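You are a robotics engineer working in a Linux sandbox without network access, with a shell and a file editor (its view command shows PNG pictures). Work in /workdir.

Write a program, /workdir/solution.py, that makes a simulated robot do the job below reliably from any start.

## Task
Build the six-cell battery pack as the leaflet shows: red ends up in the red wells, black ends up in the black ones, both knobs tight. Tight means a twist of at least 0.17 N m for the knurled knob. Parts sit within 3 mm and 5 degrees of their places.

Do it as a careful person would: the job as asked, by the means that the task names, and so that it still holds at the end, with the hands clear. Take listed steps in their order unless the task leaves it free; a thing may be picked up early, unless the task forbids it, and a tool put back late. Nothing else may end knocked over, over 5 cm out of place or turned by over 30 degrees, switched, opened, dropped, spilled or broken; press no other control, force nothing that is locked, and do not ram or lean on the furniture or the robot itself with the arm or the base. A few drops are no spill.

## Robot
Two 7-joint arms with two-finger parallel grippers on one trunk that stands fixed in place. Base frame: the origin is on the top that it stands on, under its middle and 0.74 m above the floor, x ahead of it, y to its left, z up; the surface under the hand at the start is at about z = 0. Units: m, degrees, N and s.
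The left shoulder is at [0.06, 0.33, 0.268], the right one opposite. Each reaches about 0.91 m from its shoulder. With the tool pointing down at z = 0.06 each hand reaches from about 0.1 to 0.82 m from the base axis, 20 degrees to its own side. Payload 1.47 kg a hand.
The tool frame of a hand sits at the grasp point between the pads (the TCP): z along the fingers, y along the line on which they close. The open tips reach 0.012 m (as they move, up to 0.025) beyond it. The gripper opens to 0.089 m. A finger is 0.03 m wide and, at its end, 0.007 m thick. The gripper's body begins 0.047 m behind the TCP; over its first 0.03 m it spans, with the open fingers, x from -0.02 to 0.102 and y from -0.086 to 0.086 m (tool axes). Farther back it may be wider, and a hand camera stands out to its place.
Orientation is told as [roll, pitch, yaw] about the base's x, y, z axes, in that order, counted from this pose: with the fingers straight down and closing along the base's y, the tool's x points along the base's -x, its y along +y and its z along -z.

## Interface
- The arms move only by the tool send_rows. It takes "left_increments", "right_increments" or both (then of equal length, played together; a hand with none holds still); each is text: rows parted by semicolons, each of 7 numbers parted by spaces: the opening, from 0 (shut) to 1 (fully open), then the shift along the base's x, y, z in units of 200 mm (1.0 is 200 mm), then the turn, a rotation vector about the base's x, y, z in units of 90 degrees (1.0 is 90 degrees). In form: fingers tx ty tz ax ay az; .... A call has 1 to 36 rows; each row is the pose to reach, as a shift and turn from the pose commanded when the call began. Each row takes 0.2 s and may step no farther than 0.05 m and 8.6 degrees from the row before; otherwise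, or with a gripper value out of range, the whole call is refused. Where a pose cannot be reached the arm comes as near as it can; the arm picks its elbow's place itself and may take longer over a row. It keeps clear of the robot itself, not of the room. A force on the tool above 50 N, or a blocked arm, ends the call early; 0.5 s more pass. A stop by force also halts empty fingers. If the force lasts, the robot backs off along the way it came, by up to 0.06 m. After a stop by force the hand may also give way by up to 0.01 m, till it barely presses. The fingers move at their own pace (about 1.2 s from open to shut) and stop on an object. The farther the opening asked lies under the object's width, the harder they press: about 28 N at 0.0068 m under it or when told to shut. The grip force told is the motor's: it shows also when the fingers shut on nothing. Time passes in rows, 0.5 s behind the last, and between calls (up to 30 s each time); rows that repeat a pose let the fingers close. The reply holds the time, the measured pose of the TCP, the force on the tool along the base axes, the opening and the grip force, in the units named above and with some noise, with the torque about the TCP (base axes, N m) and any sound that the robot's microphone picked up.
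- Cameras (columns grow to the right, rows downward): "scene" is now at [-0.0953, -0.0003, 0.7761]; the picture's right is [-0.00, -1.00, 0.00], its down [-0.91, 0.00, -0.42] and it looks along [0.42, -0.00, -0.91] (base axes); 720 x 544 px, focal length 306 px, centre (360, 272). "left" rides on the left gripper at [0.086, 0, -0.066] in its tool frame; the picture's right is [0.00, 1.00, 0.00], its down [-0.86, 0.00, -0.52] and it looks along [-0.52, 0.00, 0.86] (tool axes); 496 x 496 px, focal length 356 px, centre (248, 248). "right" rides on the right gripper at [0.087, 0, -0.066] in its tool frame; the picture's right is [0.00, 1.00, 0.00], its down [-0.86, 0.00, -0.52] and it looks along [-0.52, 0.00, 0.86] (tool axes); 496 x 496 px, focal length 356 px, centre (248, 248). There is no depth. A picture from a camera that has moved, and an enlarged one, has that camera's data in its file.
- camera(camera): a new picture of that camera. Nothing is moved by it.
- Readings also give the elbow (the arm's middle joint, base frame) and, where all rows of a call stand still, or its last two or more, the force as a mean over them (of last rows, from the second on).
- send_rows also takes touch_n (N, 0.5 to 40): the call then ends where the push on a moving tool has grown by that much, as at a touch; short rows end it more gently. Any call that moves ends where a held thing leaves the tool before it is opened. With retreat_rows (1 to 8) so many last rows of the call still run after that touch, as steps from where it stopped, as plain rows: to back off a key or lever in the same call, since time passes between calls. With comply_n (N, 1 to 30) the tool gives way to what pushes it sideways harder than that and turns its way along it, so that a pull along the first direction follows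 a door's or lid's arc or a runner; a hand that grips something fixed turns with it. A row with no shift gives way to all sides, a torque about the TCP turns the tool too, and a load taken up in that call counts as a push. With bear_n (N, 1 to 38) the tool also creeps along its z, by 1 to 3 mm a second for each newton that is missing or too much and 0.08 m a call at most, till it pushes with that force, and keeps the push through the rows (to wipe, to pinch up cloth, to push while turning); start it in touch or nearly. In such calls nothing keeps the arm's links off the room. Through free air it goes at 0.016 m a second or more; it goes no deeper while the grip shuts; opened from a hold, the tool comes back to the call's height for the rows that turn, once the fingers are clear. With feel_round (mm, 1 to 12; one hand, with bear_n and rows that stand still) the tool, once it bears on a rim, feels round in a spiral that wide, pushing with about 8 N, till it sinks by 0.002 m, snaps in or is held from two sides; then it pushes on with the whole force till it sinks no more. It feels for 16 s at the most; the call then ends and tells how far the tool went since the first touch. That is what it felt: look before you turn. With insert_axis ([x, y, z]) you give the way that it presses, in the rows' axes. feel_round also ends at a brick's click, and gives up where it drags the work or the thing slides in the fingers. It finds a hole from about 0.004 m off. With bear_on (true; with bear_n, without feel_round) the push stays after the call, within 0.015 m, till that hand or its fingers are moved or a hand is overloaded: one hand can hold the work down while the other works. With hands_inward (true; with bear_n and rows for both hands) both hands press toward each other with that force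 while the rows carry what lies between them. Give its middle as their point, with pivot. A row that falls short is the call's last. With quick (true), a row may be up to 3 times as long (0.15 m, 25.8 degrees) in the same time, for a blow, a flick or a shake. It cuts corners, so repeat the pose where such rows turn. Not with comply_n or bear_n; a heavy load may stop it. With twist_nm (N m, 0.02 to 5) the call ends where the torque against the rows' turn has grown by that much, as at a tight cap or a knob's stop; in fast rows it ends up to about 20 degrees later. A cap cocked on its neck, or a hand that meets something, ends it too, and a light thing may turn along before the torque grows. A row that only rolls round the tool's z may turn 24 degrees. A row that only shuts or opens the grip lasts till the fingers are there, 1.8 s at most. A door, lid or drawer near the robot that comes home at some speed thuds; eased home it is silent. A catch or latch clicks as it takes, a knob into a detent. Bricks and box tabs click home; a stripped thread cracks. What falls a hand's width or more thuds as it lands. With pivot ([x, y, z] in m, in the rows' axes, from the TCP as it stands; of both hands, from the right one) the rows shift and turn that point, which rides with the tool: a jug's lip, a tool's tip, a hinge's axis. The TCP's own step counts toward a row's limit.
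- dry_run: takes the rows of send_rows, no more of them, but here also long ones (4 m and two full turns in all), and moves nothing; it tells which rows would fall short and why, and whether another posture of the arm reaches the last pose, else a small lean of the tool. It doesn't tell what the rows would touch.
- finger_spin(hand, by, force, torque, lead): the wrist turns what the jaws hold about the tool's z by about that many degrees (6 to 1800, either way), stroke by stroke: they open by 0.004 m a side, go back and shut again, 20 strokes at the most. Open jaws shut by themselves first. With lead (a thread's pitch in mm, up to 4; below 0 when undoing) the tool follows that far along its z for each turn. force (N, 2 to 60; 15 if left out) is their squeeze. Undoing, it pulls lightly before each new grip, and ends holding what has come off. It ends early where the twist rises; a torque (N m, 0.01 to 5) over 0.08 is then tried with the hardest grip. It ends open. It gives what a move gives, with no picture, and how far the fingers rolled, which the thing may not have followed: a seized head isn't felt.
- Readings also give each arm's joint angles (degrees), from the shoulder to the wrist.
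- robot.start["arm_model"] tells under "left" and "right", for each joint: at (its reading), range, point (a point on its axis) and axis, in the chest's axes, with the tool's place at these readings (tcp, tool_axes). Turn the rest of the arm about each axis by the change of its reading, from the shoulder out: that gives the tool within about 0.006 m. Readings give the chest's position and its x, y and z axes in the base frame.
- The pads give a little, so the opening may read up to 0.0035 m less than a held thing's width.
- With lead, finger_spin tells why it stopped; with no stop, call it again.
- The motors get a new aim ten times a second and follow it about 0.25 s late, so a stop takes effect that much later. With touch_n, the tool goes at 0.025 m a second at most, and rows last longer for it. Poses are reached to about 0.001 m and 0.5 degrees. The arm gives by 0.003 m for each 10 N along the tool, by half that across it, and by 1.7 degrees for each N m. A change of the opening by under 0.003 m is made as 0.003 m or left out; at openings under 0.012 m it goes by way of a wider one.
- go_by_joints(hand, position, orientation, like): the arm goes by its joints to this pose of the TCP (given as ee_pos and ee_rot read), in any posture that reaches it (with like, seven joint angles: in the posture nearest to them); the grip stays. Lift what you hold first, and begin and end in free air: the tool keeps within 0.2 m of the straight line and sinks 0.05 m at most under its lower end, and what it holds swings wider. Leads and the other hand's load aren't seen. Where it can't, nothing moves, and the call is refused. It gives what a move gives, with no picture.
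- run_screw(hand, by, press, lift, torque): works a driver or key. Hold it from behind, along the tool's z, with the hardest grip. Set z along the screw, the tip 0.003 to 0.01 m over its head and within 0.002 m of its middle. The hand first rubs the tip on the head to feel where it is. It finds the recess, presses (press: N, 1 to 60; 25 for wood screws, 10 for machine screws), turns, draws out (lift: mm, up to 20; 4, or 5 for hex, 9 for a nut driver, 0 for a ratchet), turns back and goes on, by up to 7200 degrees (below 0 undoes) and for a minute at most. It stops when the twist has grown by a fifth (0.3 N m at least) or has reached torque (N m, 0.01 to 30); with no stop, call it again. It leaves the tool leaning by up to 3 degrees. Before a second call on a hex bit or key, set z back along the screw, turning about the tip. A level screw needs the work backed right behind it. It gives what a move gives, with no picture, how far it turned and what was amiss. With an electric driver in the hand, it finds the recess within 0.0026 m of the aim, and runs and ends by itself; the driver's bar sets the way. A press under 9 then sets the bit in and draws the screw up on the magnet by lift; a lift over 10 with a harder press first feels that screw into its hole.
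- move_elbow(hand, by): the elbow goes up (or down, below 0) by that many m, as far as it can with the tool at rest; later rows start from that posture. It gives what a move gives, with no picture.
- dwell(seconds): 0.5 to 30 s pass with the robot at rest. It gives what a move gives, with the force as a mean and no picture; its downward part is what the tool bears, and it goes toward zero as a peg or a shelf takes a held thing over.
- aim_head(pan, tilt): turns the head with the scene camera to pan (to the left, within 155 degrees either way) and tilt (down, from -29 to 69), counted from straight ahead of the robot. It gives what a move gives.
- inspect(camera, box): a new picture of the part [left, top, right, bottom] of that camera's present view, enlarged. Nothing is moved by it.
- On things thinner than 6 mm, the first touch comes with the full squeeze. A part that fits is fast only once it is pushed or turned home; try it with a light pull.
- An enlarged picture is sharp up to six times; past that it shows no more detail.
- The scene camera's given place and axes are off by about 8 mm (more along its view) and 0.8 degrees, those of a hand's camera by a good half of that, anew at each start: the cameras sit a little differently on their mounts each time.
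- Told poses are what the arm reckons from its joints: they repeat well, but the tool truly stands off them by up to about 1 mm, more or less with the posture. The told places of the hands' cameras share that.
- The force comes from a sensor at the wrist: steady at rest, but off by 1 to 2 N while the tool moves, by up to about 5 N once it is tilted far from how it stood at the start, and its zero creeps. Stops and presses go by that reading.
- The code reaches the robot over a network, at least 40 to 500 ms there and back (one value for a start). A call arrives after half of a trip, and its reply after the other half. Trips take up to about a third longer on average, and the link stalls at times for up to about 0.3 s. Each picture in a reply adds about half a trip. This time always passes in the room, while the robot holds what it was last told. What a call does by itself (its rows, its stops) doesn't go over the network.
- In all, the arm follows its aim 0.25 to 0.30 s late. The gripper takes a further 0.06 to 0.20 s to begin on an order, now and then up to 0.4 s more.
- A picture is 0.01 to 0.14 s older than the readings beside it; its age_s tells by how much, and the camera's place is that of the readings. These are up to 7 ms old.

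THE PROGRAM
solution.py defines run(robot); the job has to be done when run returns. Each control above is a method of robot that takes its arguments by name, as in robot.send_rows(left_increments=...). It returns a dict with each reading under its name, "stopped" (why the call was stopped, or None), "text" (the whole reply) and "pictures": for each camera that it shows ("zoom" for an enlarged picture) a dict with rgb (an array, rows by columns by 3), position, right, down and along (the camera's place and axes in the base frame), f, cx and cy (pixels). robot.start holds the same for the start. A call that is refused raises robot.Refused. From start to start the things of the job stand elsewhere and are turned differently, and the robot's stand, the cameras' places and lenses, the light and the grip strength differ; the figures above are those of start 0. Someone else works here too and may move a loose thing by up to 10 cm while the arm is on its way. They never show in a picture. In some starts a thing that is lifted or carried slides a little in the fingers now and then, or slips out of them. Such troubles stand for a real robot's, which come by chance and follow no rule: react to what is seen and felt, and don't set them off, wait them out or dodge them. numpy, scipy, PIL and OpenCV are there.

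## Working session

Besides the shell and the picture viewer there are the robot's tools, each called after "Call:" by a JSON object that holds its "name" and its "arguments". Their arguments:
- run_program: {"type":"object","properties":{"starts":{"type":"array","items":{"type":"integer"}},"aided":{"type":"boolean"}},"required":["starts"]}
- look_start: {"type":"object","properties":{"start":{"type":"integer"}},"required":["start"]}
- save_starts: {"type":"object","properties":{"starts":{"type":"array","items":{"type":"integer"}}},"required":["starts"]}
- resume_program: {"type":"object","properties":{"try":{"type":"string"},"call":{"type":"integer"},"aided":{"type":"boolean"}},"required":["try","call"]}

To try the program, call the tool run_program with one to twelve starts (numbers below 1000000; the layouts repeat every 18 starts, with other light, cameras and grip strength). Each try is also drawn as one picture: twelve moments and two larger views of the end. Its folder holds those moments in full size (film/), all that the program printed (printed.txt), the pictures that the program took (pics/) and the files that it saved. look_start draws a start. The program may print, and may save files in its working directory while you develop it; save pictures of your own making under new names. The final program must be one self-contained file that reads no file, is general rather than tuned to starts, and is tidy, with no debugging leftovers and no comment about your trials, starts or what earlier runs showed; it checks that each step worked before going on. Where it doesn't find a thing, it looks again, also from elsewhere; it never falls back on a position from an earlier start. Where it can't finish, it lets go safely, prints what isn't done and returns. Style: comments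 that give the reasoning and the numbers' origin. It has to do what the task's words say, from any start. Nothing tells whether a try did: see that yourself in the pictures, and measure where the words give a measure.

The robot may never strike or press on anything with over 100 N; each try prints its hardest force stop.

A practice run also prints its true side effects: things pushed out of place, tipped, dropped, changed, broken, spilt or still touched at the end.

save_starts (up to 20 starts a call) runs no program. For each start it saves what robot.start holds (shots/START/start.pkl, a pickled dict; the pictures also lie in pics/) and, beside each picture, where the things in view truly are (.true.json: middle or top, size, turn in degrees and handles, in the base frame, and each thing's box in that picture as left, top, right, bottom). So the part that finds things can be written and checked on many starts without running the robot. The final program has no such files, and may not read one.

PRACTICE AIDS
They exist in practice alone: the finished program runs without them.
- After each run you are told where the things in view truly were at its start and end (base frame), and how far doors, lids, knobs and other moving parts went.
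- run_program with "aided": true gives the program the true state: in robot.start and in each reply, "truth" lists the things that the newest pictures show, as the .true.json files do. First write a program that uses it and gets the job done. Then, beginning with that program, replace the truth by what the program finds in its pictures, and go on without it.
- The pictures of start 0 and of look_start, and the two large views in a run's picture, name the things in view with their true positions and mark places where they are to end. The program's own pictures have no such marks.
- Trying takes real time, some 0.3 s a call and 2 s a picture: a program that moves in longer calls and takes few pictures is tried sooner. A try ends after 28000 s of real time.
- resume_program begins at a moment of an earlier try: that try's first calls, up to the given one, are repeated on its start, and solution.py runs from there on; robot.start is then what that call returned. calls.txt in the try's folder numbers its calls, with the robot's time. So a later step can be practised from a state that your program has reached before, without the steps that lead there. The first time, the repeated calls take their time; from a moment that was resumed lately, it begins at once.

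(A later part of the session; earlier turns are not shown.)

```bash
cd /workdir && ls -la . src dev runs && wc -l src/*.py && cat build.py && cat src/00* src/10_geom.py src/20_chain.py
```

```text
.:
total 92
drwxr-xr-x  8 agent agent  4096 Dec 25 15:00 .
drwxr-xr-x 22 root  root   4096 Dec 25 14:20 ..
-rw-r--r--  1 agent agent   520 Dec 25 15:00 build.py
drwxr-xr-x  2 agent agent  4096 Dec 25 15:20 dev
drwxr-xr-x  2 agent agent  4096 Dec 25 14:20 pics
drwxr-xr-x 22 agent agent  4096 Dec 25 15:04 runs
drwxr-xr-x 20 agent agent  4096 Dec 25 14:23 shots
-rw-r--r--  1 agent agent 49681 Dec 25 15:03 solution.py
drwxr-xr-x  2 agent agent  4096 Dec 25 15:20 src
drwxr-xr-x  3 agent agent  4096 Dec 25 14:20 start0

dev:
total 76
drwxr-xr-x 2 agent agent 4096 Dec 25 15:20 .
drwxr-xr-x 8 agent agent 4096 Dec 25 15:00 ..
-rw-r--r-- 1 agent agent 2210 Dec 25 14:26 base0.py
-rw-r--r-- 1 agent agent 3044 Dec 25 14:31 base1.py
-rw-r--r-- 1 agent agent 1097 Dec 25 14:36 cal1.py
-rw-r--r-- 1 agent agent 2659 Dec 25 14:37 cal2.py
-rw-r--r-- 1 agent agent 2837 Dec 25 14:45 cal3.py
-rw-r--r-- 1 agent agent 2438 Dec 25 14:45 cal4.py
-rw-r--r-- 1 agent agent 2340 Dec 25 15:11 det.py
-rw-r--r-- 1 agent agent 1011 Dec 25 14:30 kin.py
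-rw-r--r-- 1 agent agent  853 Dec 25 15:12 mont.py
-rw-r--r-- 1 agent agent 2275 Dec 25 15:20 plan.py
-rw-r--r-- 1 agent agent 2148 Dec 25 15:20 pre.py
-rw-r--r-- 1 agent agent 1681 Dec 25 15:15 res.py
-rw-r--r-- 1 agent agent 1173 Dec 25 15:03 run_collect.py
-rw-r--r-- 1 agent agent  242 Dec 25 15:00 show.py
-rw-r--r-- 1 agent agent 1637 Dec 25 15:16 t.py
-rw-r--r-- 1 agent agent 4504 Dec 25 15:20 util.py

runs:
total 88
drwxr-xr-x 22 agent agent 4096 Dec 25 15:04 .
drwxr-xr-x  8 agent agent 4096 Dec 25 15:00 ..
drwxr-xr-x  4 agent agent 4096 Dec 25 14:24 002_start0
drwxr-xr-x  4 agent agent 4096 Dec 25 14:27 003_start0
drwxr-xr-x  4 agent agent 4096 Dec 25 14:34 004_start0
drwxr-xr-x  4 agent agent 4096 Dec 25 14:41 005_start7
drwxr-xr-x  4 agent agent 4096 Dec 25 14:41 005_start8
drwxr-xr-x  4 agent agent 4096 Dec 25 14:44 006_start8
drwxr-xr-x  5 agent agent 4096 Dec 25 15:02 007_start18
drwxr-xr-x  5 agent agent 4096 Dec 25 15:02 007_start19
drwxr-xr-x  5 agent agent 4096 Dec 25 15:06 008_start1
drwxr-xr-x  5 agent agent 4096 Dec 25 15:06 008_start10
drwxr-xr-x  5 agent agent 4096 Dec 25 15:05 008_start11
drwxr-xr-x  5 agent agent 4096 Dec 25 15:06 008_start12
drwxr-xr-x  5 agent agent 4096 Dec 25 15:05 008_start13
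drwxr-xr-x  5 agent agent 4096 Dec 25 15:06 008_start15
drwxr-xr-x  5 agent agent 4096 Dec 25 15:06 008_start17
drwxr-xr-x  5 agent agent 4096 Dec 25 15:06 008_start2
drwxr-xr-x  5 agent agent 4096 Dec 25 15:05 008_start3
drwxr-xr-x  5 agent agent 4096 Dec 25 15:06 008_start4
drwxr-xr-x  5 agent agent 4096 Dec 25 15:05 008_start7
drwxr-xr-x  5 agent agent 4096 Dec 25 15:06 008_start9

src:
total 104
drwxr-xr-x 2 agent agent  4096 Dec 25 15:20 .
drwxr-xr-x 8 agent agent  4096 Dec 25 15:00 ..
-rw-r--r-- 1 agent agent  2245 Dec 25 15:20 10_geom.py
-rw-r--r-- 1 agent agent  3305 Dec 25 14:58 20_chain.py
-rw-r--r-- 1 agent agent 11831 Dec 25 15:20 30_vision.py
-rw-r--r-- 1 agent agent  5495 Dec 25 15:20 40_shapes.py
-rw-r--r-- 1 agent agent  4399 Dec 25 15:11 45_calib.py
-rw-r--r-- 1 agent agent  9341 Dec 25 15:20 50_hand.py
-rw-r--r-- 1 agent agent  7623 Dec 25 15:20 55_world.py
-rw-r--r-- 1 agent agent  9884 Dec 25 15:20 60_find.py
-rw-r--r-- 1 agent agent 12713 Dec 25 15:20 65_plan.py
-rw-r--r-- 1 agent agent  9605 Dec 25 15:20 70_station.py
   91 src/10_geom.py
   61 src/20_chain.py
  244 src/30_vision.py
  100 src/40_shapes.py
   78 src/45_calib.py
  192 src/50_hand.py
  159 src/55_world.py
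  174 src/60_find.py
  227 src/65_plan.py
  176 src/70_station.py
 1502 total
import glob,sys,re
mode=sys.argv[1] if len(sys.argv)>1 else 'dev'
files=sorted(glob.glob('/workdir/src/*.py'))
src='\n\n\n'.join(open(f).read().strip('\n') for f in files)+'\n'
if mode=='final':
    src=''.join(l for l in src.splitlines(True) if not l.rstrip().endswith('# DEV'))
else:
    src+='\n\n'+open('/workdir/dev/pre.py').read()
    for extra in sys.argv[2:]: src+='\n\n'+open(extra).read()
compile(src,'solution.py','exec')
open('/workdir/solution.py','w').write(src); print(mode,len(src.splitlines()),'lines')
import copy
import itertools

import cv2
import numpy as np
from scipy.spatial import ConvexHull
from scipy.spatial.transform import Rotation

MM = 0.001
X, Y, Z = np.eye(3)
DOWN = np.diag([-1.0, 1.0, -1.0])  # tool axes at roll = pitch = yaw = 0


# ---------------------------------------------------------------- geometry
# A pose is a 4 x 4 matrix; lengths are in metres and angles in degrees.

def unit(v):
    v = np.asarray(v, float)
    return v / np.maximum(np.linalg.norm(v, axis=-1, keepdims=True), 1e-12)


def turn(axis, degrees):
    return Rotation.from_rotvec(unit(axis) * np.radians(degrees)).as_matrix()


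def rotvec(R):
    return Rotation.from_matrix(R).as_rotvec()


def pose(R=None, p=(0, 0, 0)):
    T = np.eye(4)
    if R is not None:
        T[:3, :3] = R
    T[:3, 3] = p
    return T


def inv(T):
    return pose(T[:3, :3].T, -T[:3, :3].T @ T[:3, 3])


def apply(T, points):
    return np.asarray(points, float) @ T[:3, :3].T + T[:3, 3]


def shifted(T, by):
    return pose(T[:3, :3], T[:3, 3] + by)


def nudged(T, step):
    """T shifted by step[:3] and turned about its own origin by the rotation vector step[3:]."""
    return pose(Rotation.from_rotvec(step[3:]).as_matrix() @ T[:3, :3], T[:3, 3] + step[:3])


def angle(a, b):
    return float(np.degrees(np.arccos(np.clip(unit(a) @ unit(b), -1, 1))))


def swing(a, b):
    """The shortest turn that takes direction a to direction b."""
    axis = np.cross(a, b)
    if np.linalg.norm(axis) < 1e-9:
        axis = np.cross(a, X if abs(unit(a)[0]) < 0.9 else Y)
    return turn(axis, angle(a, b))


def heading(v):
    return float(np.degrees(np.arctan2(v[1], v[0])))


def wrap(degrees, period=360.0):
    return (degrees + period / 2) % period - period / 2


def apart(A, B):
    """Distance and angle between two poses."""
    return (float(np.linalg.norm(A[:3, 3] - B[:3, 3])),
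            float(np.degrees(np.linalg.norm(rotvec(A[:3, :3] @ B[:3, :3].T)))))


def upright(yaw):
    """Tool axes with the fingers straight down and the camera's side toward that heading."""
    return turn(Z, yaw + 180) @ DOWN


def tool_axes(along, closing):
    z = unit(along)
    y = unit(closing - (closing @ z) * z)
    return np.column_stack([np.cross(y, z), y, z])


# ---------------------------------------------------------------- arm kinematics

class Chain:
    """One arm's joints, from robot.start["arm_model"]; used to judge poses before they are tried."""

    def __init__(self, model, chest):
        self.at = np.array(model["at"], float)
        self.range = np.array(model["range"], float)
        self.points = apply(chest, model["point"])
        self.axes = unit(np.array(model["axis"]) @ chest[:3, :3].T)
        axes = Rotation.from_matrix(np.array(model["tool_axes"]).T).as_matrix()
        self.tool = chest @ pose(axes, model["tcp"])
        self.shoulder = self.points[0]
        self.sense = np.sign(self.axes[0, 2])  # the left arm counts its roll joints the other way

    def forward(self, q):
        """For n sets of joint angles: the tool's axes and place, and each joint's point and axis."""
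        n = len(q)
        R, t = np.tile(np.eye(3), (n, 1, 1)), np.zeros((n, 3))
        points, axes = np.zeros((n, 7, 3)), np.zeros((n, 7, 3))
        for j, (p, w) in enumerate(zip(self.points, self.axes)):
            points[:, j], axes[:, j] = R @ p + t, R @ w
            K = np.cross(np.eye(3), w)
            a = np.radians(q[:, j] - self.at[j])[:, None, None]
            R = R @ (np.eye(3) + np.sin(a) * K + (1 - np.cos(a)) * K @ K)
            t = points[:, j] - R @ p
        return R @ self.tool[:3, :3], R @ self.tool[:3, 3] + t, points, axes

    def solve(self, poses):
        """Elbow-up joint angles (joint 3 at zero) for the poses, and the room left to the nearest limit."""
        poses = np.asarray(poses).reshape(-1, 4, 4)
        goal_R, goal_p = poses[:, :3, :3], poses[:, :3, 3]
        out = goal_p - 0.25 * goal_R[:, :, 2] - self.shoulder
        q = np.tile([0.0, -10, 0, 125, 0, 65, 0], (len(poses), 1))
        q[:, 0] = self.sense * np.degrees(np.arctan2(out[:, 1], out[:, 0]))
        R, _, _, axes = self.forward(q)
        twist = Rotation.from_matrix(np.swapaxes(R, 1, 2) @ goal_R).as_quat()
        sign = np.sign(np.einsum("ni,ni->n", axes[:, 6], R[:, :, 2]))
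        q[:, 6] = wrap(sign * 2 * np.degrees(np.arctan2(twist[:, 2], twist[:, 3])))
        free = [0, 1, 3, 4, 5, 6]
        for _ in range(24):
            R, p, points, axes = self.forward(q)
            spin = Rotation.from_matrix(goal_R @ np.swapaxes(R, 1, 2)).as_rotvec()
            error = np.hstack([goal_p - p, 0.3 * spin])
            if np.abs(error).max() < 2e-4:
                break
            J = np.concatenate([np.cross(axes, p[:, None] - points), 0.3 * axes], 2)[:, free]
            step = np.linalg.solve(J @ np.swapaxes(J, 1, 2) + 2e-4 * np.eye(6), J @ error[:, :, None])[:, :, 0]
            q[:, free] += np.degrees(step / np.maximum(1, np.abs(step).max(1, keepdims=True) / 0.4))
        q[:, 6] = wrap(q[:, 6])
        room = np.minimum(q - self.range[:, 0], self.range[:, 1] - q).min(1)
        room[np.abs(error).max(1) > 2 * MM] = -180
        return q, room

    def forearm(self, q):
        """Points along the middle of the forearm and the wrist, for n sets of joint angles."""
        R, p, points, _ = self.forward(q)
        elbow, wrist, flange = points[:, 3], points[:, 5], p - 0.25 * R[:, :, 2]
        return np.stack([(elbow + wrist) / 2, (elbow + 3 * wrist) / 4, wrist, (wrist + flange) / 2, flange], 1)

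cat: 'src/00*': No such file or directory
```

```bash
cd /workdir && cat src/30_vision.py src/40_shapes.py src/45_calib.py
```

```text
# ---------------------------------------------------------------- fitting shapes to pictures

def _chroma(plus, minus):
    return lambda c: (c[..., plus] - c[..., minus]) / (c.sum(-1) + 30)


def _glare(c):
    return np.clip((c[..., :2].min(-1) - 225) / 25, 0, 1)


# Colour measures that hardly change with shading, and the least step in each that counts as an edge.
TINTS = {
    "red": (_chroma(0, 1), 0.05),
    "teal": (_chroma(1, 0), 0.05),
    "blue": (_chroma(2, 0), 0.04),
    "gold": (lambda c: np.maximum(_chroma(1, 2)(c), 0.25 * _glare(c)), 0.02),  # brass may mirror a lamp
    "light": (lambda c: np.sqrt(c.sum(-1) / 765), 0.025),
    "dark": (lambda c: -np.sqrt(c.sum(-1) / 765), 0.025),
}


def hues(rgb):
    """Logarithms of red over green, blue over green, and brightness."""
    r, g, b = np.moveaxis(rgb + 4, -1, 0)
    return np.stack([np.log(r / g), np.log(b / g), np.log(r + g + b)], -1)


class View:
    """A picture with its camera. The told pose is off by `mount` (in its own axes) and by its arm's `bias`."""

    def __init__(self, picture, mount=np.eye(4), bias=np.zeros(3), white=np.zeros(2)):
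        self.white = white
        self.rgb = np.ascontiguousarray(picture["rgb"][..., :3], np.float32)
        axes = np.column_stack([picture["right"], picture["down"], picture["along"]])
        self.told = pose(Rotation.from_matrix(axes).as_matrix(), picture["position"] + bias)
        self.pose = self.told @ mount
        self.tool = None  # the hand's pose, for a hand's camera
        self.f = float(picture["f"])
        self.centre = np.array([picture["cx"], picture["cy"]]) - 0.5  # array indices count pixel middles
        self.size = np.array(self.rgb.shape[1::-1])
        self.fingers, self.blockers = [], []  # what may hide a thing: (piece, its pose, a margin) each

    @property
    def eye(self):
        return self.pose[:3, 3]

    def project(self, points):
        c = (np.asarray(points) - self.eye) @ self.pose[:3, :3]
        return self.f * c[..., :2] / np.maximum(c[..., 2:], MM) + self.centre

    def ray(self, uv):
        uv = (np.asarray(uv, float) - self.centre) / self.f
        return np.concatenate([uv, np.ones_like(uv[..., :1])], -1) @ self.pose[:3, :3].T

    def on_level(self, uv, z):
        d = self.ray(uv)
        return self.eye + d * (z - self.eye[2]) / d[..., 2:]

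    def inside(self, uv, margin=0):
        return ((uv >= margin) & (uv <= self.size - 1 - margin)).all(-1)

    def colours(self, uv):
        grid = np.asarray(uv, np.float32).reshape(-1, uv.shape[-2] if uv.ndim > 2 else 1, 2)
        out = cv2.remap(self.rgb, grid[..., 0], grid[..., 1], cv2.INTER_LINEAR, borderMode=cv2.BORDER_REPLICATE)
        return out.reshape(*uv.shape[:-1], 3)

    def per_mm(self, point):
        """Pixels for each millimetre at that point."""
        return self.f * MM / max(np.linalg.norm(point - self.eye), 0.02)

    def paints(self):
        """Which pixels have each of the parts' colours. The bounds lie between the colours measured on them."""
        r, b, light = np.moveaxis(hues(cv2.GaussianBlur(self.rgb, (0, 0), 0.8)) - [*self.white, 0], -1, 0)
        light -= np.percentile(light, 75)
        gold = (r > -0.05) & (r < 0.42) & (b < -0.46)
        glares = cv2.connectedComponents((_glare(self.rgb) > 0.4).astype(np.uint8))[1]
        beside = cv2.dilate(gold.astype(np.uint8), np.ones((5, 5), np.uint8)) > 0
        gold |= np.isin(glares, glares[beside]) & (glares > 0)
        return {"red": r > 0.42, "teal": (r < -0.17) & (b < 0.27), "blue": b > 0.3, "gold": gold,
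                "dark": (np.abs(r - 0.03) < 0.22) & (b < 0.3) & (light < -0.3 + 1.2 * np.minimum(b, 0))}


class Piece:
    """A convex body, or a flat mark that faces one way, that stands out by one of the TINTS."""

    def __init__(self, points, tint=None, facing=None, solid=None):
        self.points = np.asarray(points, float)
        self.tint, self.facing = tint, facing
        self.planes = None
        if facing is None if solid is None else solid:
            planes = ConvexHull(self.points).equations
            self.planes = planes[np.unique(planes.round(5), axis=0, return_index=True)[1]]
        self.middle = self.points.mean(0)
        self.radius = np.linalg.norm(self.points - self.middle, axis=1).max()

    def hides(self, eye, points, grow):
        """Which of the points the body, grown by so much, hides from the eye (all in its own axes)."""
        d = points - eye
        near = np.linalg.norm(np.cross(unit(d), self.middle - eye), axis=1) < self.radius + grow
        if near.any():
            rate = d[near] @ self.planes[:, :3].T
            gap = grow - self.planes[:, :3] @ eye - self.planes[:, 3]
            t = gap / np.where(np.abs(rate) < 1e-12, 1e-12, rate)
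            enter = np.where(rate < 0, t, 0).max(1)
            leave = np.where(rate >= 0, t, 1).min(1)
            near[near] = enter < np.minimum(leave, 1)
        return near


def ring(radius, z, at=(0, 0), n=36):
    a = np.arange(n) * 2 * np.pi / n
    return np.column_stack([at[0] + radius * np.cos(a), at[1] + radius * np.sin(a), np.full(n, z)])


def lathe(profile, at=(0, 0), n=36):
    """Points of a body of revolution from (radius, height) pairs."""
    return np.vstack([ring(r, z, at, n) for r, z in profile])


def slab(half_x, half_y, heights, corner=0.0):
    """Points of a rectangle with rounded corners, at each of the heights."""
    arc = ring(corner, 0, n=24)[:7 if corner else 1, :2] + [half_x - corner, half_y - corner]
    outline = np.vstack([arc * s for s in itertools.product((1, -1), repeat=2)])
    return np.vstack([np.column_stack([outline, np.full(len(outline), z)]) for z in heights])


def block(low, high):
    return np.array(list(itertools.product(*zip(low, high))), float)


def outline(shape, T, view, spacing):
    """Visible outline points of the shape at pose T: own coordinates, outward normals in the picture, piece."""
    eye = apply(inv(T), view.eye)
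    found = []
    for k, piece in enumerate(shape):
        if piece.tint is None or piece.facing is not None and unit(eye - piece.middle) @ piece.facing < 0.2:
            continue
        uv = view.project(apply(T, piece.points))
        a = cv2.convexHull(uv.astype(np.float32), returnPoints=False)[:, 0]
        b = np.roll(a, -1)
        side = uv[b] - uv[a]
        length = np.linalg.norm(side, axis=1) + 1e-9
        ends = np.cumsum(length)
        n = int(np.clip(ends[-1] / spacing, 8, 120))
        s = (np.arange(n) + 0.5) * ends[-1] / n
        i = np.searchsorted(ends, s)
        back = ((ends[i] - s) / length[i])[:, None]
        points = piece.points[a[i]] * back + piece.points[b[i]] * (1 - back)
        found.append((points, side[i, ::-1] * [1, -1] / length[i, None], np.full(n, k)))
    if not found:
        return np.zeros((0, 3)), np.zeros((0, 2)), np.zeros(0, int)
    points, normals, owner = (np.concatenate(v) for v in zip(*found))
    world = apply(T, points)
    seen = view.inside(view.project(world), 3)
    tints = np.array([str(piece.tint) for piece in shape])[owner]
    for k, piece in enumerate(shape):
        if piece.planes is not None:
            # Against a piece of the same tint an outline does not show, even if that piece lies behind it.
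            depth = np.where(tints == piece.tint, 3.0, 1.0)[:, None]
            seen &= (owner == k) | ~piece.hides(eye, eye + (points - eye) * depth, -0.15 * MM)
    for piece, at, grow in view.fingers + view.blockers:
        back = inv(at)
        seen &= ~piece.hides(apply(back, view.eye), apply(back, world), grow)
    return points[seen], normals[seen], owner[seen]


def edges(shape, T, view, reach, spacing=6.0):
    """Looks across the outline, within `reach` pixels, for the step out of each piece's tint.

    Returns the outline points, their normals, where the edge was found, and a weight (0: no edge).
    """
    points, normals, owner = outline(shape, T, view, spacing)
    uv = view.project(apply(T, points))
    if not len(points):
        return points, normals, uv, np.zeros(0)
    stride = max(0.7, reach / 14)
    half = int(np.ceil(reach / stride)) + 3
    offsets = np.arange(-half, half + 1) * stride
    line = uv[:, None] + offsets[:, None] * normals[:, None]
    along = normals[:, None, ::-1] * [1, -1] * min(1.5, spacing / 3)
    colours = sum(view.colours(line + k * along) for k in (-1, 0, 1)) / 3
    step = np.zeros((len(points), len(offsets) - 4))
    tints = np.array([str(piece.tint) for piece in shape])[owner]
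    for name in set(tints):
        measure, least = TINTS[name]
        v = measure(colours[tints == name])
        step[tints == name] = (v[:, :-4] + v[:, 1:-3] - v[:, 3:-1] - v[:, 4:]) / (2 * least)
    offsets = offsets[2:-2]
    mid = step[:, 1:-1]
    peak = (mid >= step[:, :-2]) & (mid > step[:, 2:]) & (mid > 1)
    merit = np.where(peak, np.sqrt(np.abs(mid)) * np.exp(-0.8 * (offsets[1:-1] / reach) ** 2), 0)
    rows, best = np.arange(len(points)), merit.argmax(1) + 1
    low, top, high = (step[rows, best + k] for k in (-1, 0, 1))
    fine = np.clip(0.5 * (low - high) / np.minimum(low - 2 * top + high, -1e-6), -1, 1)
    weight = np.where(merit.max(1) > 0, np.clip(top / 3, 0, 1), 0)
    return points, normals, uv + (offsets[best] + fine * stride)[:, None] * normals, weight


def slopes(view, world, normals):
    """How far each point's image moves along its normal, per metre that the point moves."""
    c = (world - view.eye) @ view.pose[:3, :3]
    d = np.column_stack([normals, -(normals * c[:, :2]).sum(1) / c[:, 2]])
    return (view.f / c[:, 2:] * d) @ view.pose[:3, :3].T


def robust(miss, scale):
    return 1 / (1 + (miss / scale) ** 2) ** 2


def fit(shape, T, views, reaches, firm=(0.02, 0.02, 0.02, 30, 30, 30), spacing=6.0):
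    """Moves pose T till the shape's outline lies on the edges in all views; returns it and a score, 0 to 1.

    `reaches` are the search widths in mm, one for each round. `firm` tells how well T is known
    beforehand: along (m) and about (degrees) the base axes. The arm's reckoning differs by some tenths of a
    millimetre between postures; each of several views may slide by that much, lest it be taken for a lean.
    """
    start, n = T, len(views)
    slides = np.zeros((n, 3))
    hold = 1 / np.concatenate([firm[:3], np.radians(firm[3:]), np.full(3 * n, 0.4 * MM if n > 1 else 1e-6)]) ** 2
    score = 0.0
    for reach in reaches:
        scales = [view.per_mm(T[:3, 3]) for view in views]
        sets = [edges(shape, shifted(T, slide), view, max(2.5, reach * s), spacing)
                for view, slide, s in zip(views, slides, scales)]
        if sum((weight > 0).sum() for *_, weight in sets) < 8:
            return T, 0.0
        for tight in (0.7, 0.4, 0.25):
            H = np.diag(hold)
            g = -hold * np.concatenate([T[:3, 3] - start[:3, 3], rotvec(T[:3, :3] @ start[:3, :3].T), *slides])
            hits = total = 0
            for k, (view, s, (points, normals, found, weight)) in enumerate(zip(views, scales, sets)):
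                world = apply(T, points) + slides[k]
                miss = ((found - view.project(world)) * normals).sum(1)
                J = np.zeros((len(points), len(hold)))
                J[:, :3] = J[:, 6 + 3 * k:9 + 3 * k] = slopes(view, world, normals)
                J[:, 3:6] = np.cross(world - T[:3, 3], J[:, :3])
                noise = max(1.0, tight * reach * s)
                w = weight * robust(miss, 1.5 * noise) / (2 * noise) ** 2
                H, g = H + (J.T * w) @ J, g + J.T @ (w * miss)
                hits += ((weight > 0) & (np.abs(miss) < max(1.2, 0.35 * s))).sum()
                total += len(points)
            step = np.linalg.solve(H, g)
            T, slides, score = nudged(T, step[:6]), slides + step[6:].reshape(n, 3), hits / max(total, 1)
    return T, score
# ---------------------------------------------------------------- the kit and the gripper
# Sizes in mm, from the task's text and from outlines fitted to close pictures of the parts.

PITCH = 25 * MM                    # between wells
WELLS = [(i * PITCH, j * PITCH) for i in (-1, 0, 1) for j in (-0.5, 0.5)]
POSTS = [(-48 * MM, 0), (48 * MM, 0)]
DECK = 38 * MM                     # the carrier's top face over the table
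BOARD = 12 * MM                    # the board's top over the table
SHOULDER, STUD = 37 * MM, 76 * MM  # each post's step and tip over the carrier's top face
# Kit axes: origin in the middle of the carrier's top face, x along it to the robot's right, y away.
RINGS = [(-145, 15), (-205, 15), (-265, 15), (-120, 85), (-180, 85), (-240, 85)]
PINS = [(-165, -54), (-235, -54)]
CAMERA = pose(turn(Y, -31.15) @ np.array([[0, -1, 0], [1, 0, 0], [0, 0, 1.0]]), (86.5 * MM, 0, -66.1 * MM))
OPEN = 88.8 * MM
FOREARM = 58 * MM  # the radius kept free round the forearm and the wrist
LET_GO = 5 * MM    # opening by this much more than a part's width frees it


def body(points, tint=None):
    return Piece(np.asarray(points) * MM, tint)


def mark(points, tint, facing=Z):
    return Piece(np.asarray(points) * MM, tint, facing)


def tip_reach(opening):
    """How far the finger tips reach beyond the TCP: they ride on 55 mm links."""
    return 12.5 * MM + np.sqrt(0.055 ** 2 - (opening / 2 - 8.8 * MM) ** 2) - 42.0 * MM


def finger_shape(opening):
    def plate(half_width, low, high, sides, corner):
        p = slab(half_width, (high - low) / 2, sides, corner)
        return np.column_stack([p[:, 0], p[:, 2], p[:, 1] + (low + high) / 2])

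    tip, gap = tip_reach(opening) / MM, opening / 2 / MM
    shape = []
    for s in (-1, 1):
        shape += [body(plate(14.6, tip - 38.5, tip - 1.3, [s * gap, s * (gap + 2.05)], 2.8), "dark"),
                  body(plate(15.75, tip - 39.5, tip, [s * (gap + 2.05), s * (gap + 6.95)], 3.7), "dark"),
                  body(plate(7.6, tip - 45, tip - 7.1, [s * (gap + 6), s * (gap + 14)], 7), "dark"),
                  body(block((-17, s * (gap + 1), tip - 80), (17, s * (gap + 24), tip - 38)))]
    return shape


CARRIER = [mark(slab(56, 27, [0], 8), "light"), body(slab(55.5, 26.5, [-26, -0.5], 8))]
CARRIER += [body(block((-69, -8, -24), (-56, 8, -12)))]  # the amber tab
CARRIER += [mark(ring(12.3, 0, np.array(well) / MM), "dark") for well in WELLS]
for _x in (-48, 48):
    CARRIER += [body(lathe([(5, 0), (5, 37)], (_x, 0), 12)), body(lathe([(3, 37), (3, 76)], (_x, 0), 12))]
BOARD_SHAPE = [body(block((-310, -90, -38), (310, 150, -26)), "gold"),
               body(block((-310, 142, -26), (310, 150, -4)), "gold")]
RING_SHAPE = [body(lathe([(14.3, -26), (14.3, -14)], at, 16)) for at in RINGS]


class Kind:
    """A sort of part: its look (main body first), its half sizes, and the ways in which it may come to rest.

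    A stance is an axis of the part, a lean about it, and the span and step of the headings worth trying.
    """

    def __init__(self, name, count, shape, half, round_, stances):
        self.name, self.count, self.shape, self.round = name, count, shape, round_
        self.half = np.array(half) * MM
        self.size = 2 * np.linalg.norm(self.half[1:] if round_ else self.half)
        self.points = np.vstack([piece.points for piece in shape])
        self.stances = [turn(Z, yaw) @ turn(axis, lean) for axis, lean, span, step in stances
                        for yaw in range(0, span, step)]

    def depth(self, R):
        """How far the part reaches below its middle when it is turned like this."""
        return -(self.points @ R[2]).min()


CELL = Kind("cell", 6, [
    body(lathe([(10.5, -23.1), (10.5, 20.9)]), "teal"),
    body(lathe([(10.5, 20.9), (10.5, 33.3), (9.8, 34.05)]), "red"),
    body(lathe([(10.5, -23.1), (10.5, -34.3), (9.8, -35)]), "dark"),
    body(lathe([(4.5, 34), (4.5, 35)], n=12)), mark(ring(8.65, -35.05), "light", -Z)], (10.5, 10.5, 35), True,
    [(X, 0, 1, 1), (X, 180, 1, 1), (X, 90, 360, 12), (X, 45, 360, 30), (X, 135, 360, 30)])
GRID = Kind("grid", 1, [body(slab(56, 27, [-7, 7], 8), "red")]
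            + [mark(ring(11.1, 7, np.array(well) / MM), "dark") for well in WELLS]
            + [mark(ring(3, 7, (x, 0)), "dark") for x in (-48, 48)], (56, 27, 7), False,
            [(X, 0, 180, 6), (X, 88, 360, 12)])
BRIDGE = Kind("bridge", 3, [
    body(np.vstack([slab(10.9, 23.3, [-1.2, 5.1], 1.4), slab(10.5, 22.9, [-2.2, 6.1], 1),
                    slab(9.5, 21.9, [-2.6, 6.5])]), "blue"),
    mark(slab(4, 17.9, [6.5]), "red")]
    + [body(lathe([(9.7, -2.6), (9.7, -4.8), (8.2, -6.5)], (0, y)), "red") for y in (-12.5, 12.5)],
    (11, 23.5, 6.5), False,
    [(X, 0, 180, 12), (X, 180, 180, 12), (X, 30, 360, 20), (Y, 45, 360, 15), (Y, 90, 360, 15), (Y, 135, 360, 20)])
COVER = Kind("cover", 1, [body(slab(55.8, 26.9, [-5, 5], 8), "dark"),
                          mark(slab(33, 14.75, [5]) - [0, 6.25, 0], "light"),
                          mark(slab(33.2, 6.4, [5]) + [0, 14.8, 0], "teal")]
             + [mark(ring(3, z, (x, 0)), "dark", Z * np.sign(z)) for x in (-48, 48) for z in (-5, 5)],
             (55.8, 26.9, 5), False, [(X, 0, 360, 6), (X, 180, 180, 6)])
KNOB = Kind("knob", 2, [body(lathe([(10.9, -6.5), (12.4, -5), (12.4, 5.4), (11.4, 6.5)]), "gold")],
            (12.4, 12.4, 6.5), True, [(X, 0, 1, 1), (X, 45, 360, 30), (X, 90, 180, 20)])
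KINDS = (COVER, GRID, CELL, BRIDGE, KNOB)  # the big ones first: they hide the small ones
# ---------------------------------------------------------------- finding the kit, truing the cameras

LEVEL = (0.02, 0.02, 0.02, 0.3, 0.3, 10)  # for fit(): a thing known to lie level


def find_board(view):
    """The kit's axes, roughly: the board is the one wooden rectangle of its size on the table."""
    step = 4 * MM
    xs, ys = np.arange(0.06, 0.66, step), np.arange(-0.7, 0.7, step)
    level = np.stack(np.meshgrid(xs, ys, [BOARD], indexing="ij"), -1)[:, :, 0]
    uv = view.project(level)
    colours = view.colours(uv)
    warm = _chroma(0, 2)(colours)
    wood = ((warm > np.median(warm) + 0.09) & view.inside(uv)).astype(np.float32) - 0.4
    best = (0.45, None)
    for yaw in range(-40, 41, 2):
        corners = slab(0.31, 0.12, [0])[[0, 1, 3, 2], :2] @ turn(Z, yaw - 90)[:2, :2].T / step
        half = np.ceil(np.abs(corners).max(0)).astype(int)
        stamp = cv2.fillConvexPoly(np.zeros(2 * half + 1, np.float32), (corners + half)[:, ::-1].astype(np.int32), 1)
        match = cv2.filter2D(wood, -1, stamp, borderType=cv2.BORDER_CONSTANT) / (0.6 * stamp.sum())
        if match.max() > best[0]:
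            middle = level[np.unravel_index(match.argmax(), match.shape)]
            best = (match.max(), pose(turn(Z, yaw - 90), middle) @ pose(None, (0, -0.03, DECK - BOARD)))
    if best[1] is None:
        return None
    T, score = fit(BOARD_SHAPE + CARRIER, best[1], [view], (20, 14, 9, 6, 4), (0.03, 0.03, 0.03, 2, 2, 5), 3)
    return T if score > 0.4 else None


def levelled(T, z):
    return pose(turn(Z, heading(T[:3, 0])), (*T[:2, 3], z))


def true_camera(mount, carrier, finger_views, carrier_views, reaches):
    """Fits a hand camera's mount, and the carrier's pose with it; returns both and a score.

    The fingers fix the camera's place on the hand; the carrier, seen from several sides, fixes its aim.
    """
    spread = np.array([5 * MM, 5 * MM, 8 * MM, *np.radians([0.5] * 3), 0.02, 0.02, 0.02, *np.radians([0.15, 0.15, 5])])
    start, score = carrier, 0.0
    for reach in reaches:
        sets = []
        for view, shape in finger_views + [(view, CARRIER) for view in carrier_views]:
            view.pose = view.told @ mount
            T = carrier if shape is CARRIER else view.tool
            scale = view.per_mm(T[:3, 3])
            sets.append((view, shape is CARRIER, scale, edges(shape, T, view, max(2.5, reach * scale))))
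        for tight in (0.7, 0.4, 0.25):
            off = np.concatenate([mount[:3, 3], rotvec(mount[:3, :3]), carrier[:3, 3] - start[:3, 3],
                                  rotvec(carrier[:3, :3] @ start[:3, :3].T)])
            H, g, hits = np.diag(1 / spread ** 2), -off / spread ** 2, []
            for view, of_carrier, scale, (points, normals, found, weight) in sets:
                view.pose = view.told @ mount
                world = apply(carrier if of_carrier else view.tool, points)
                miss = ((found - view.project(world)) * normals).sum(1)
                slope, axes = slopes(view, world, normals), view.told[:3, :3]
                J = np.hstack([-slope @ axes, -np.cross(world - view.eye, slope) @ axes,
                               slope * of_carrier, np.cross(world - carrier[:3, 3], slope) * of_carrier])
                noise = max(1.0, tight * reach * scale)
                w = weight * robust(miss, 1.5 * noise) / ((4 if of_carrier else 2) * noise) ** 2
                H, g = H + (J.T * w) @ J, g + J.T @ (w * miss)
                hits.append(((weight > 0) & (np.abs(miss) < 1.5)).sum() / max(len(miss), 1))
            step = np.linalg.solve(H, g)
            mount, carrier, score = nudged(mount, step[:6]), nudged(carrier, step[6:]), min(hits)
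    return mount, carrier, score


def find_carrier(view, near):
    """The carrier's pose near a guess; starts a well's width apart keep the fit off the wrong well."""
    shifts = [near[:3, :3] @ (i * 0.012, j * 0.012, 0) for i in (-1, 0, 1) for j in (-1, 0, 1)]
    fits = [fit(CARRIER, shifted(near, s), [view], (8, 5, 3, 1.5), (0.02, 0.02, 0.02, 1, 1, 5), 9) for s in shifts]
    return max(fits, key=lambda f: f[1])


def white_of(view, carrier):
    """The camera's colour cast, from the bare corners of the carrier's top face."""
    corners = np.array(list(itertools.product((-50, -45, 45, 50), (-20, -15, 15, 20), [0]))) * MM
    return np.median(hues(view.colours(view.project(apply(carrier, corners)))), 0)[:2]
```

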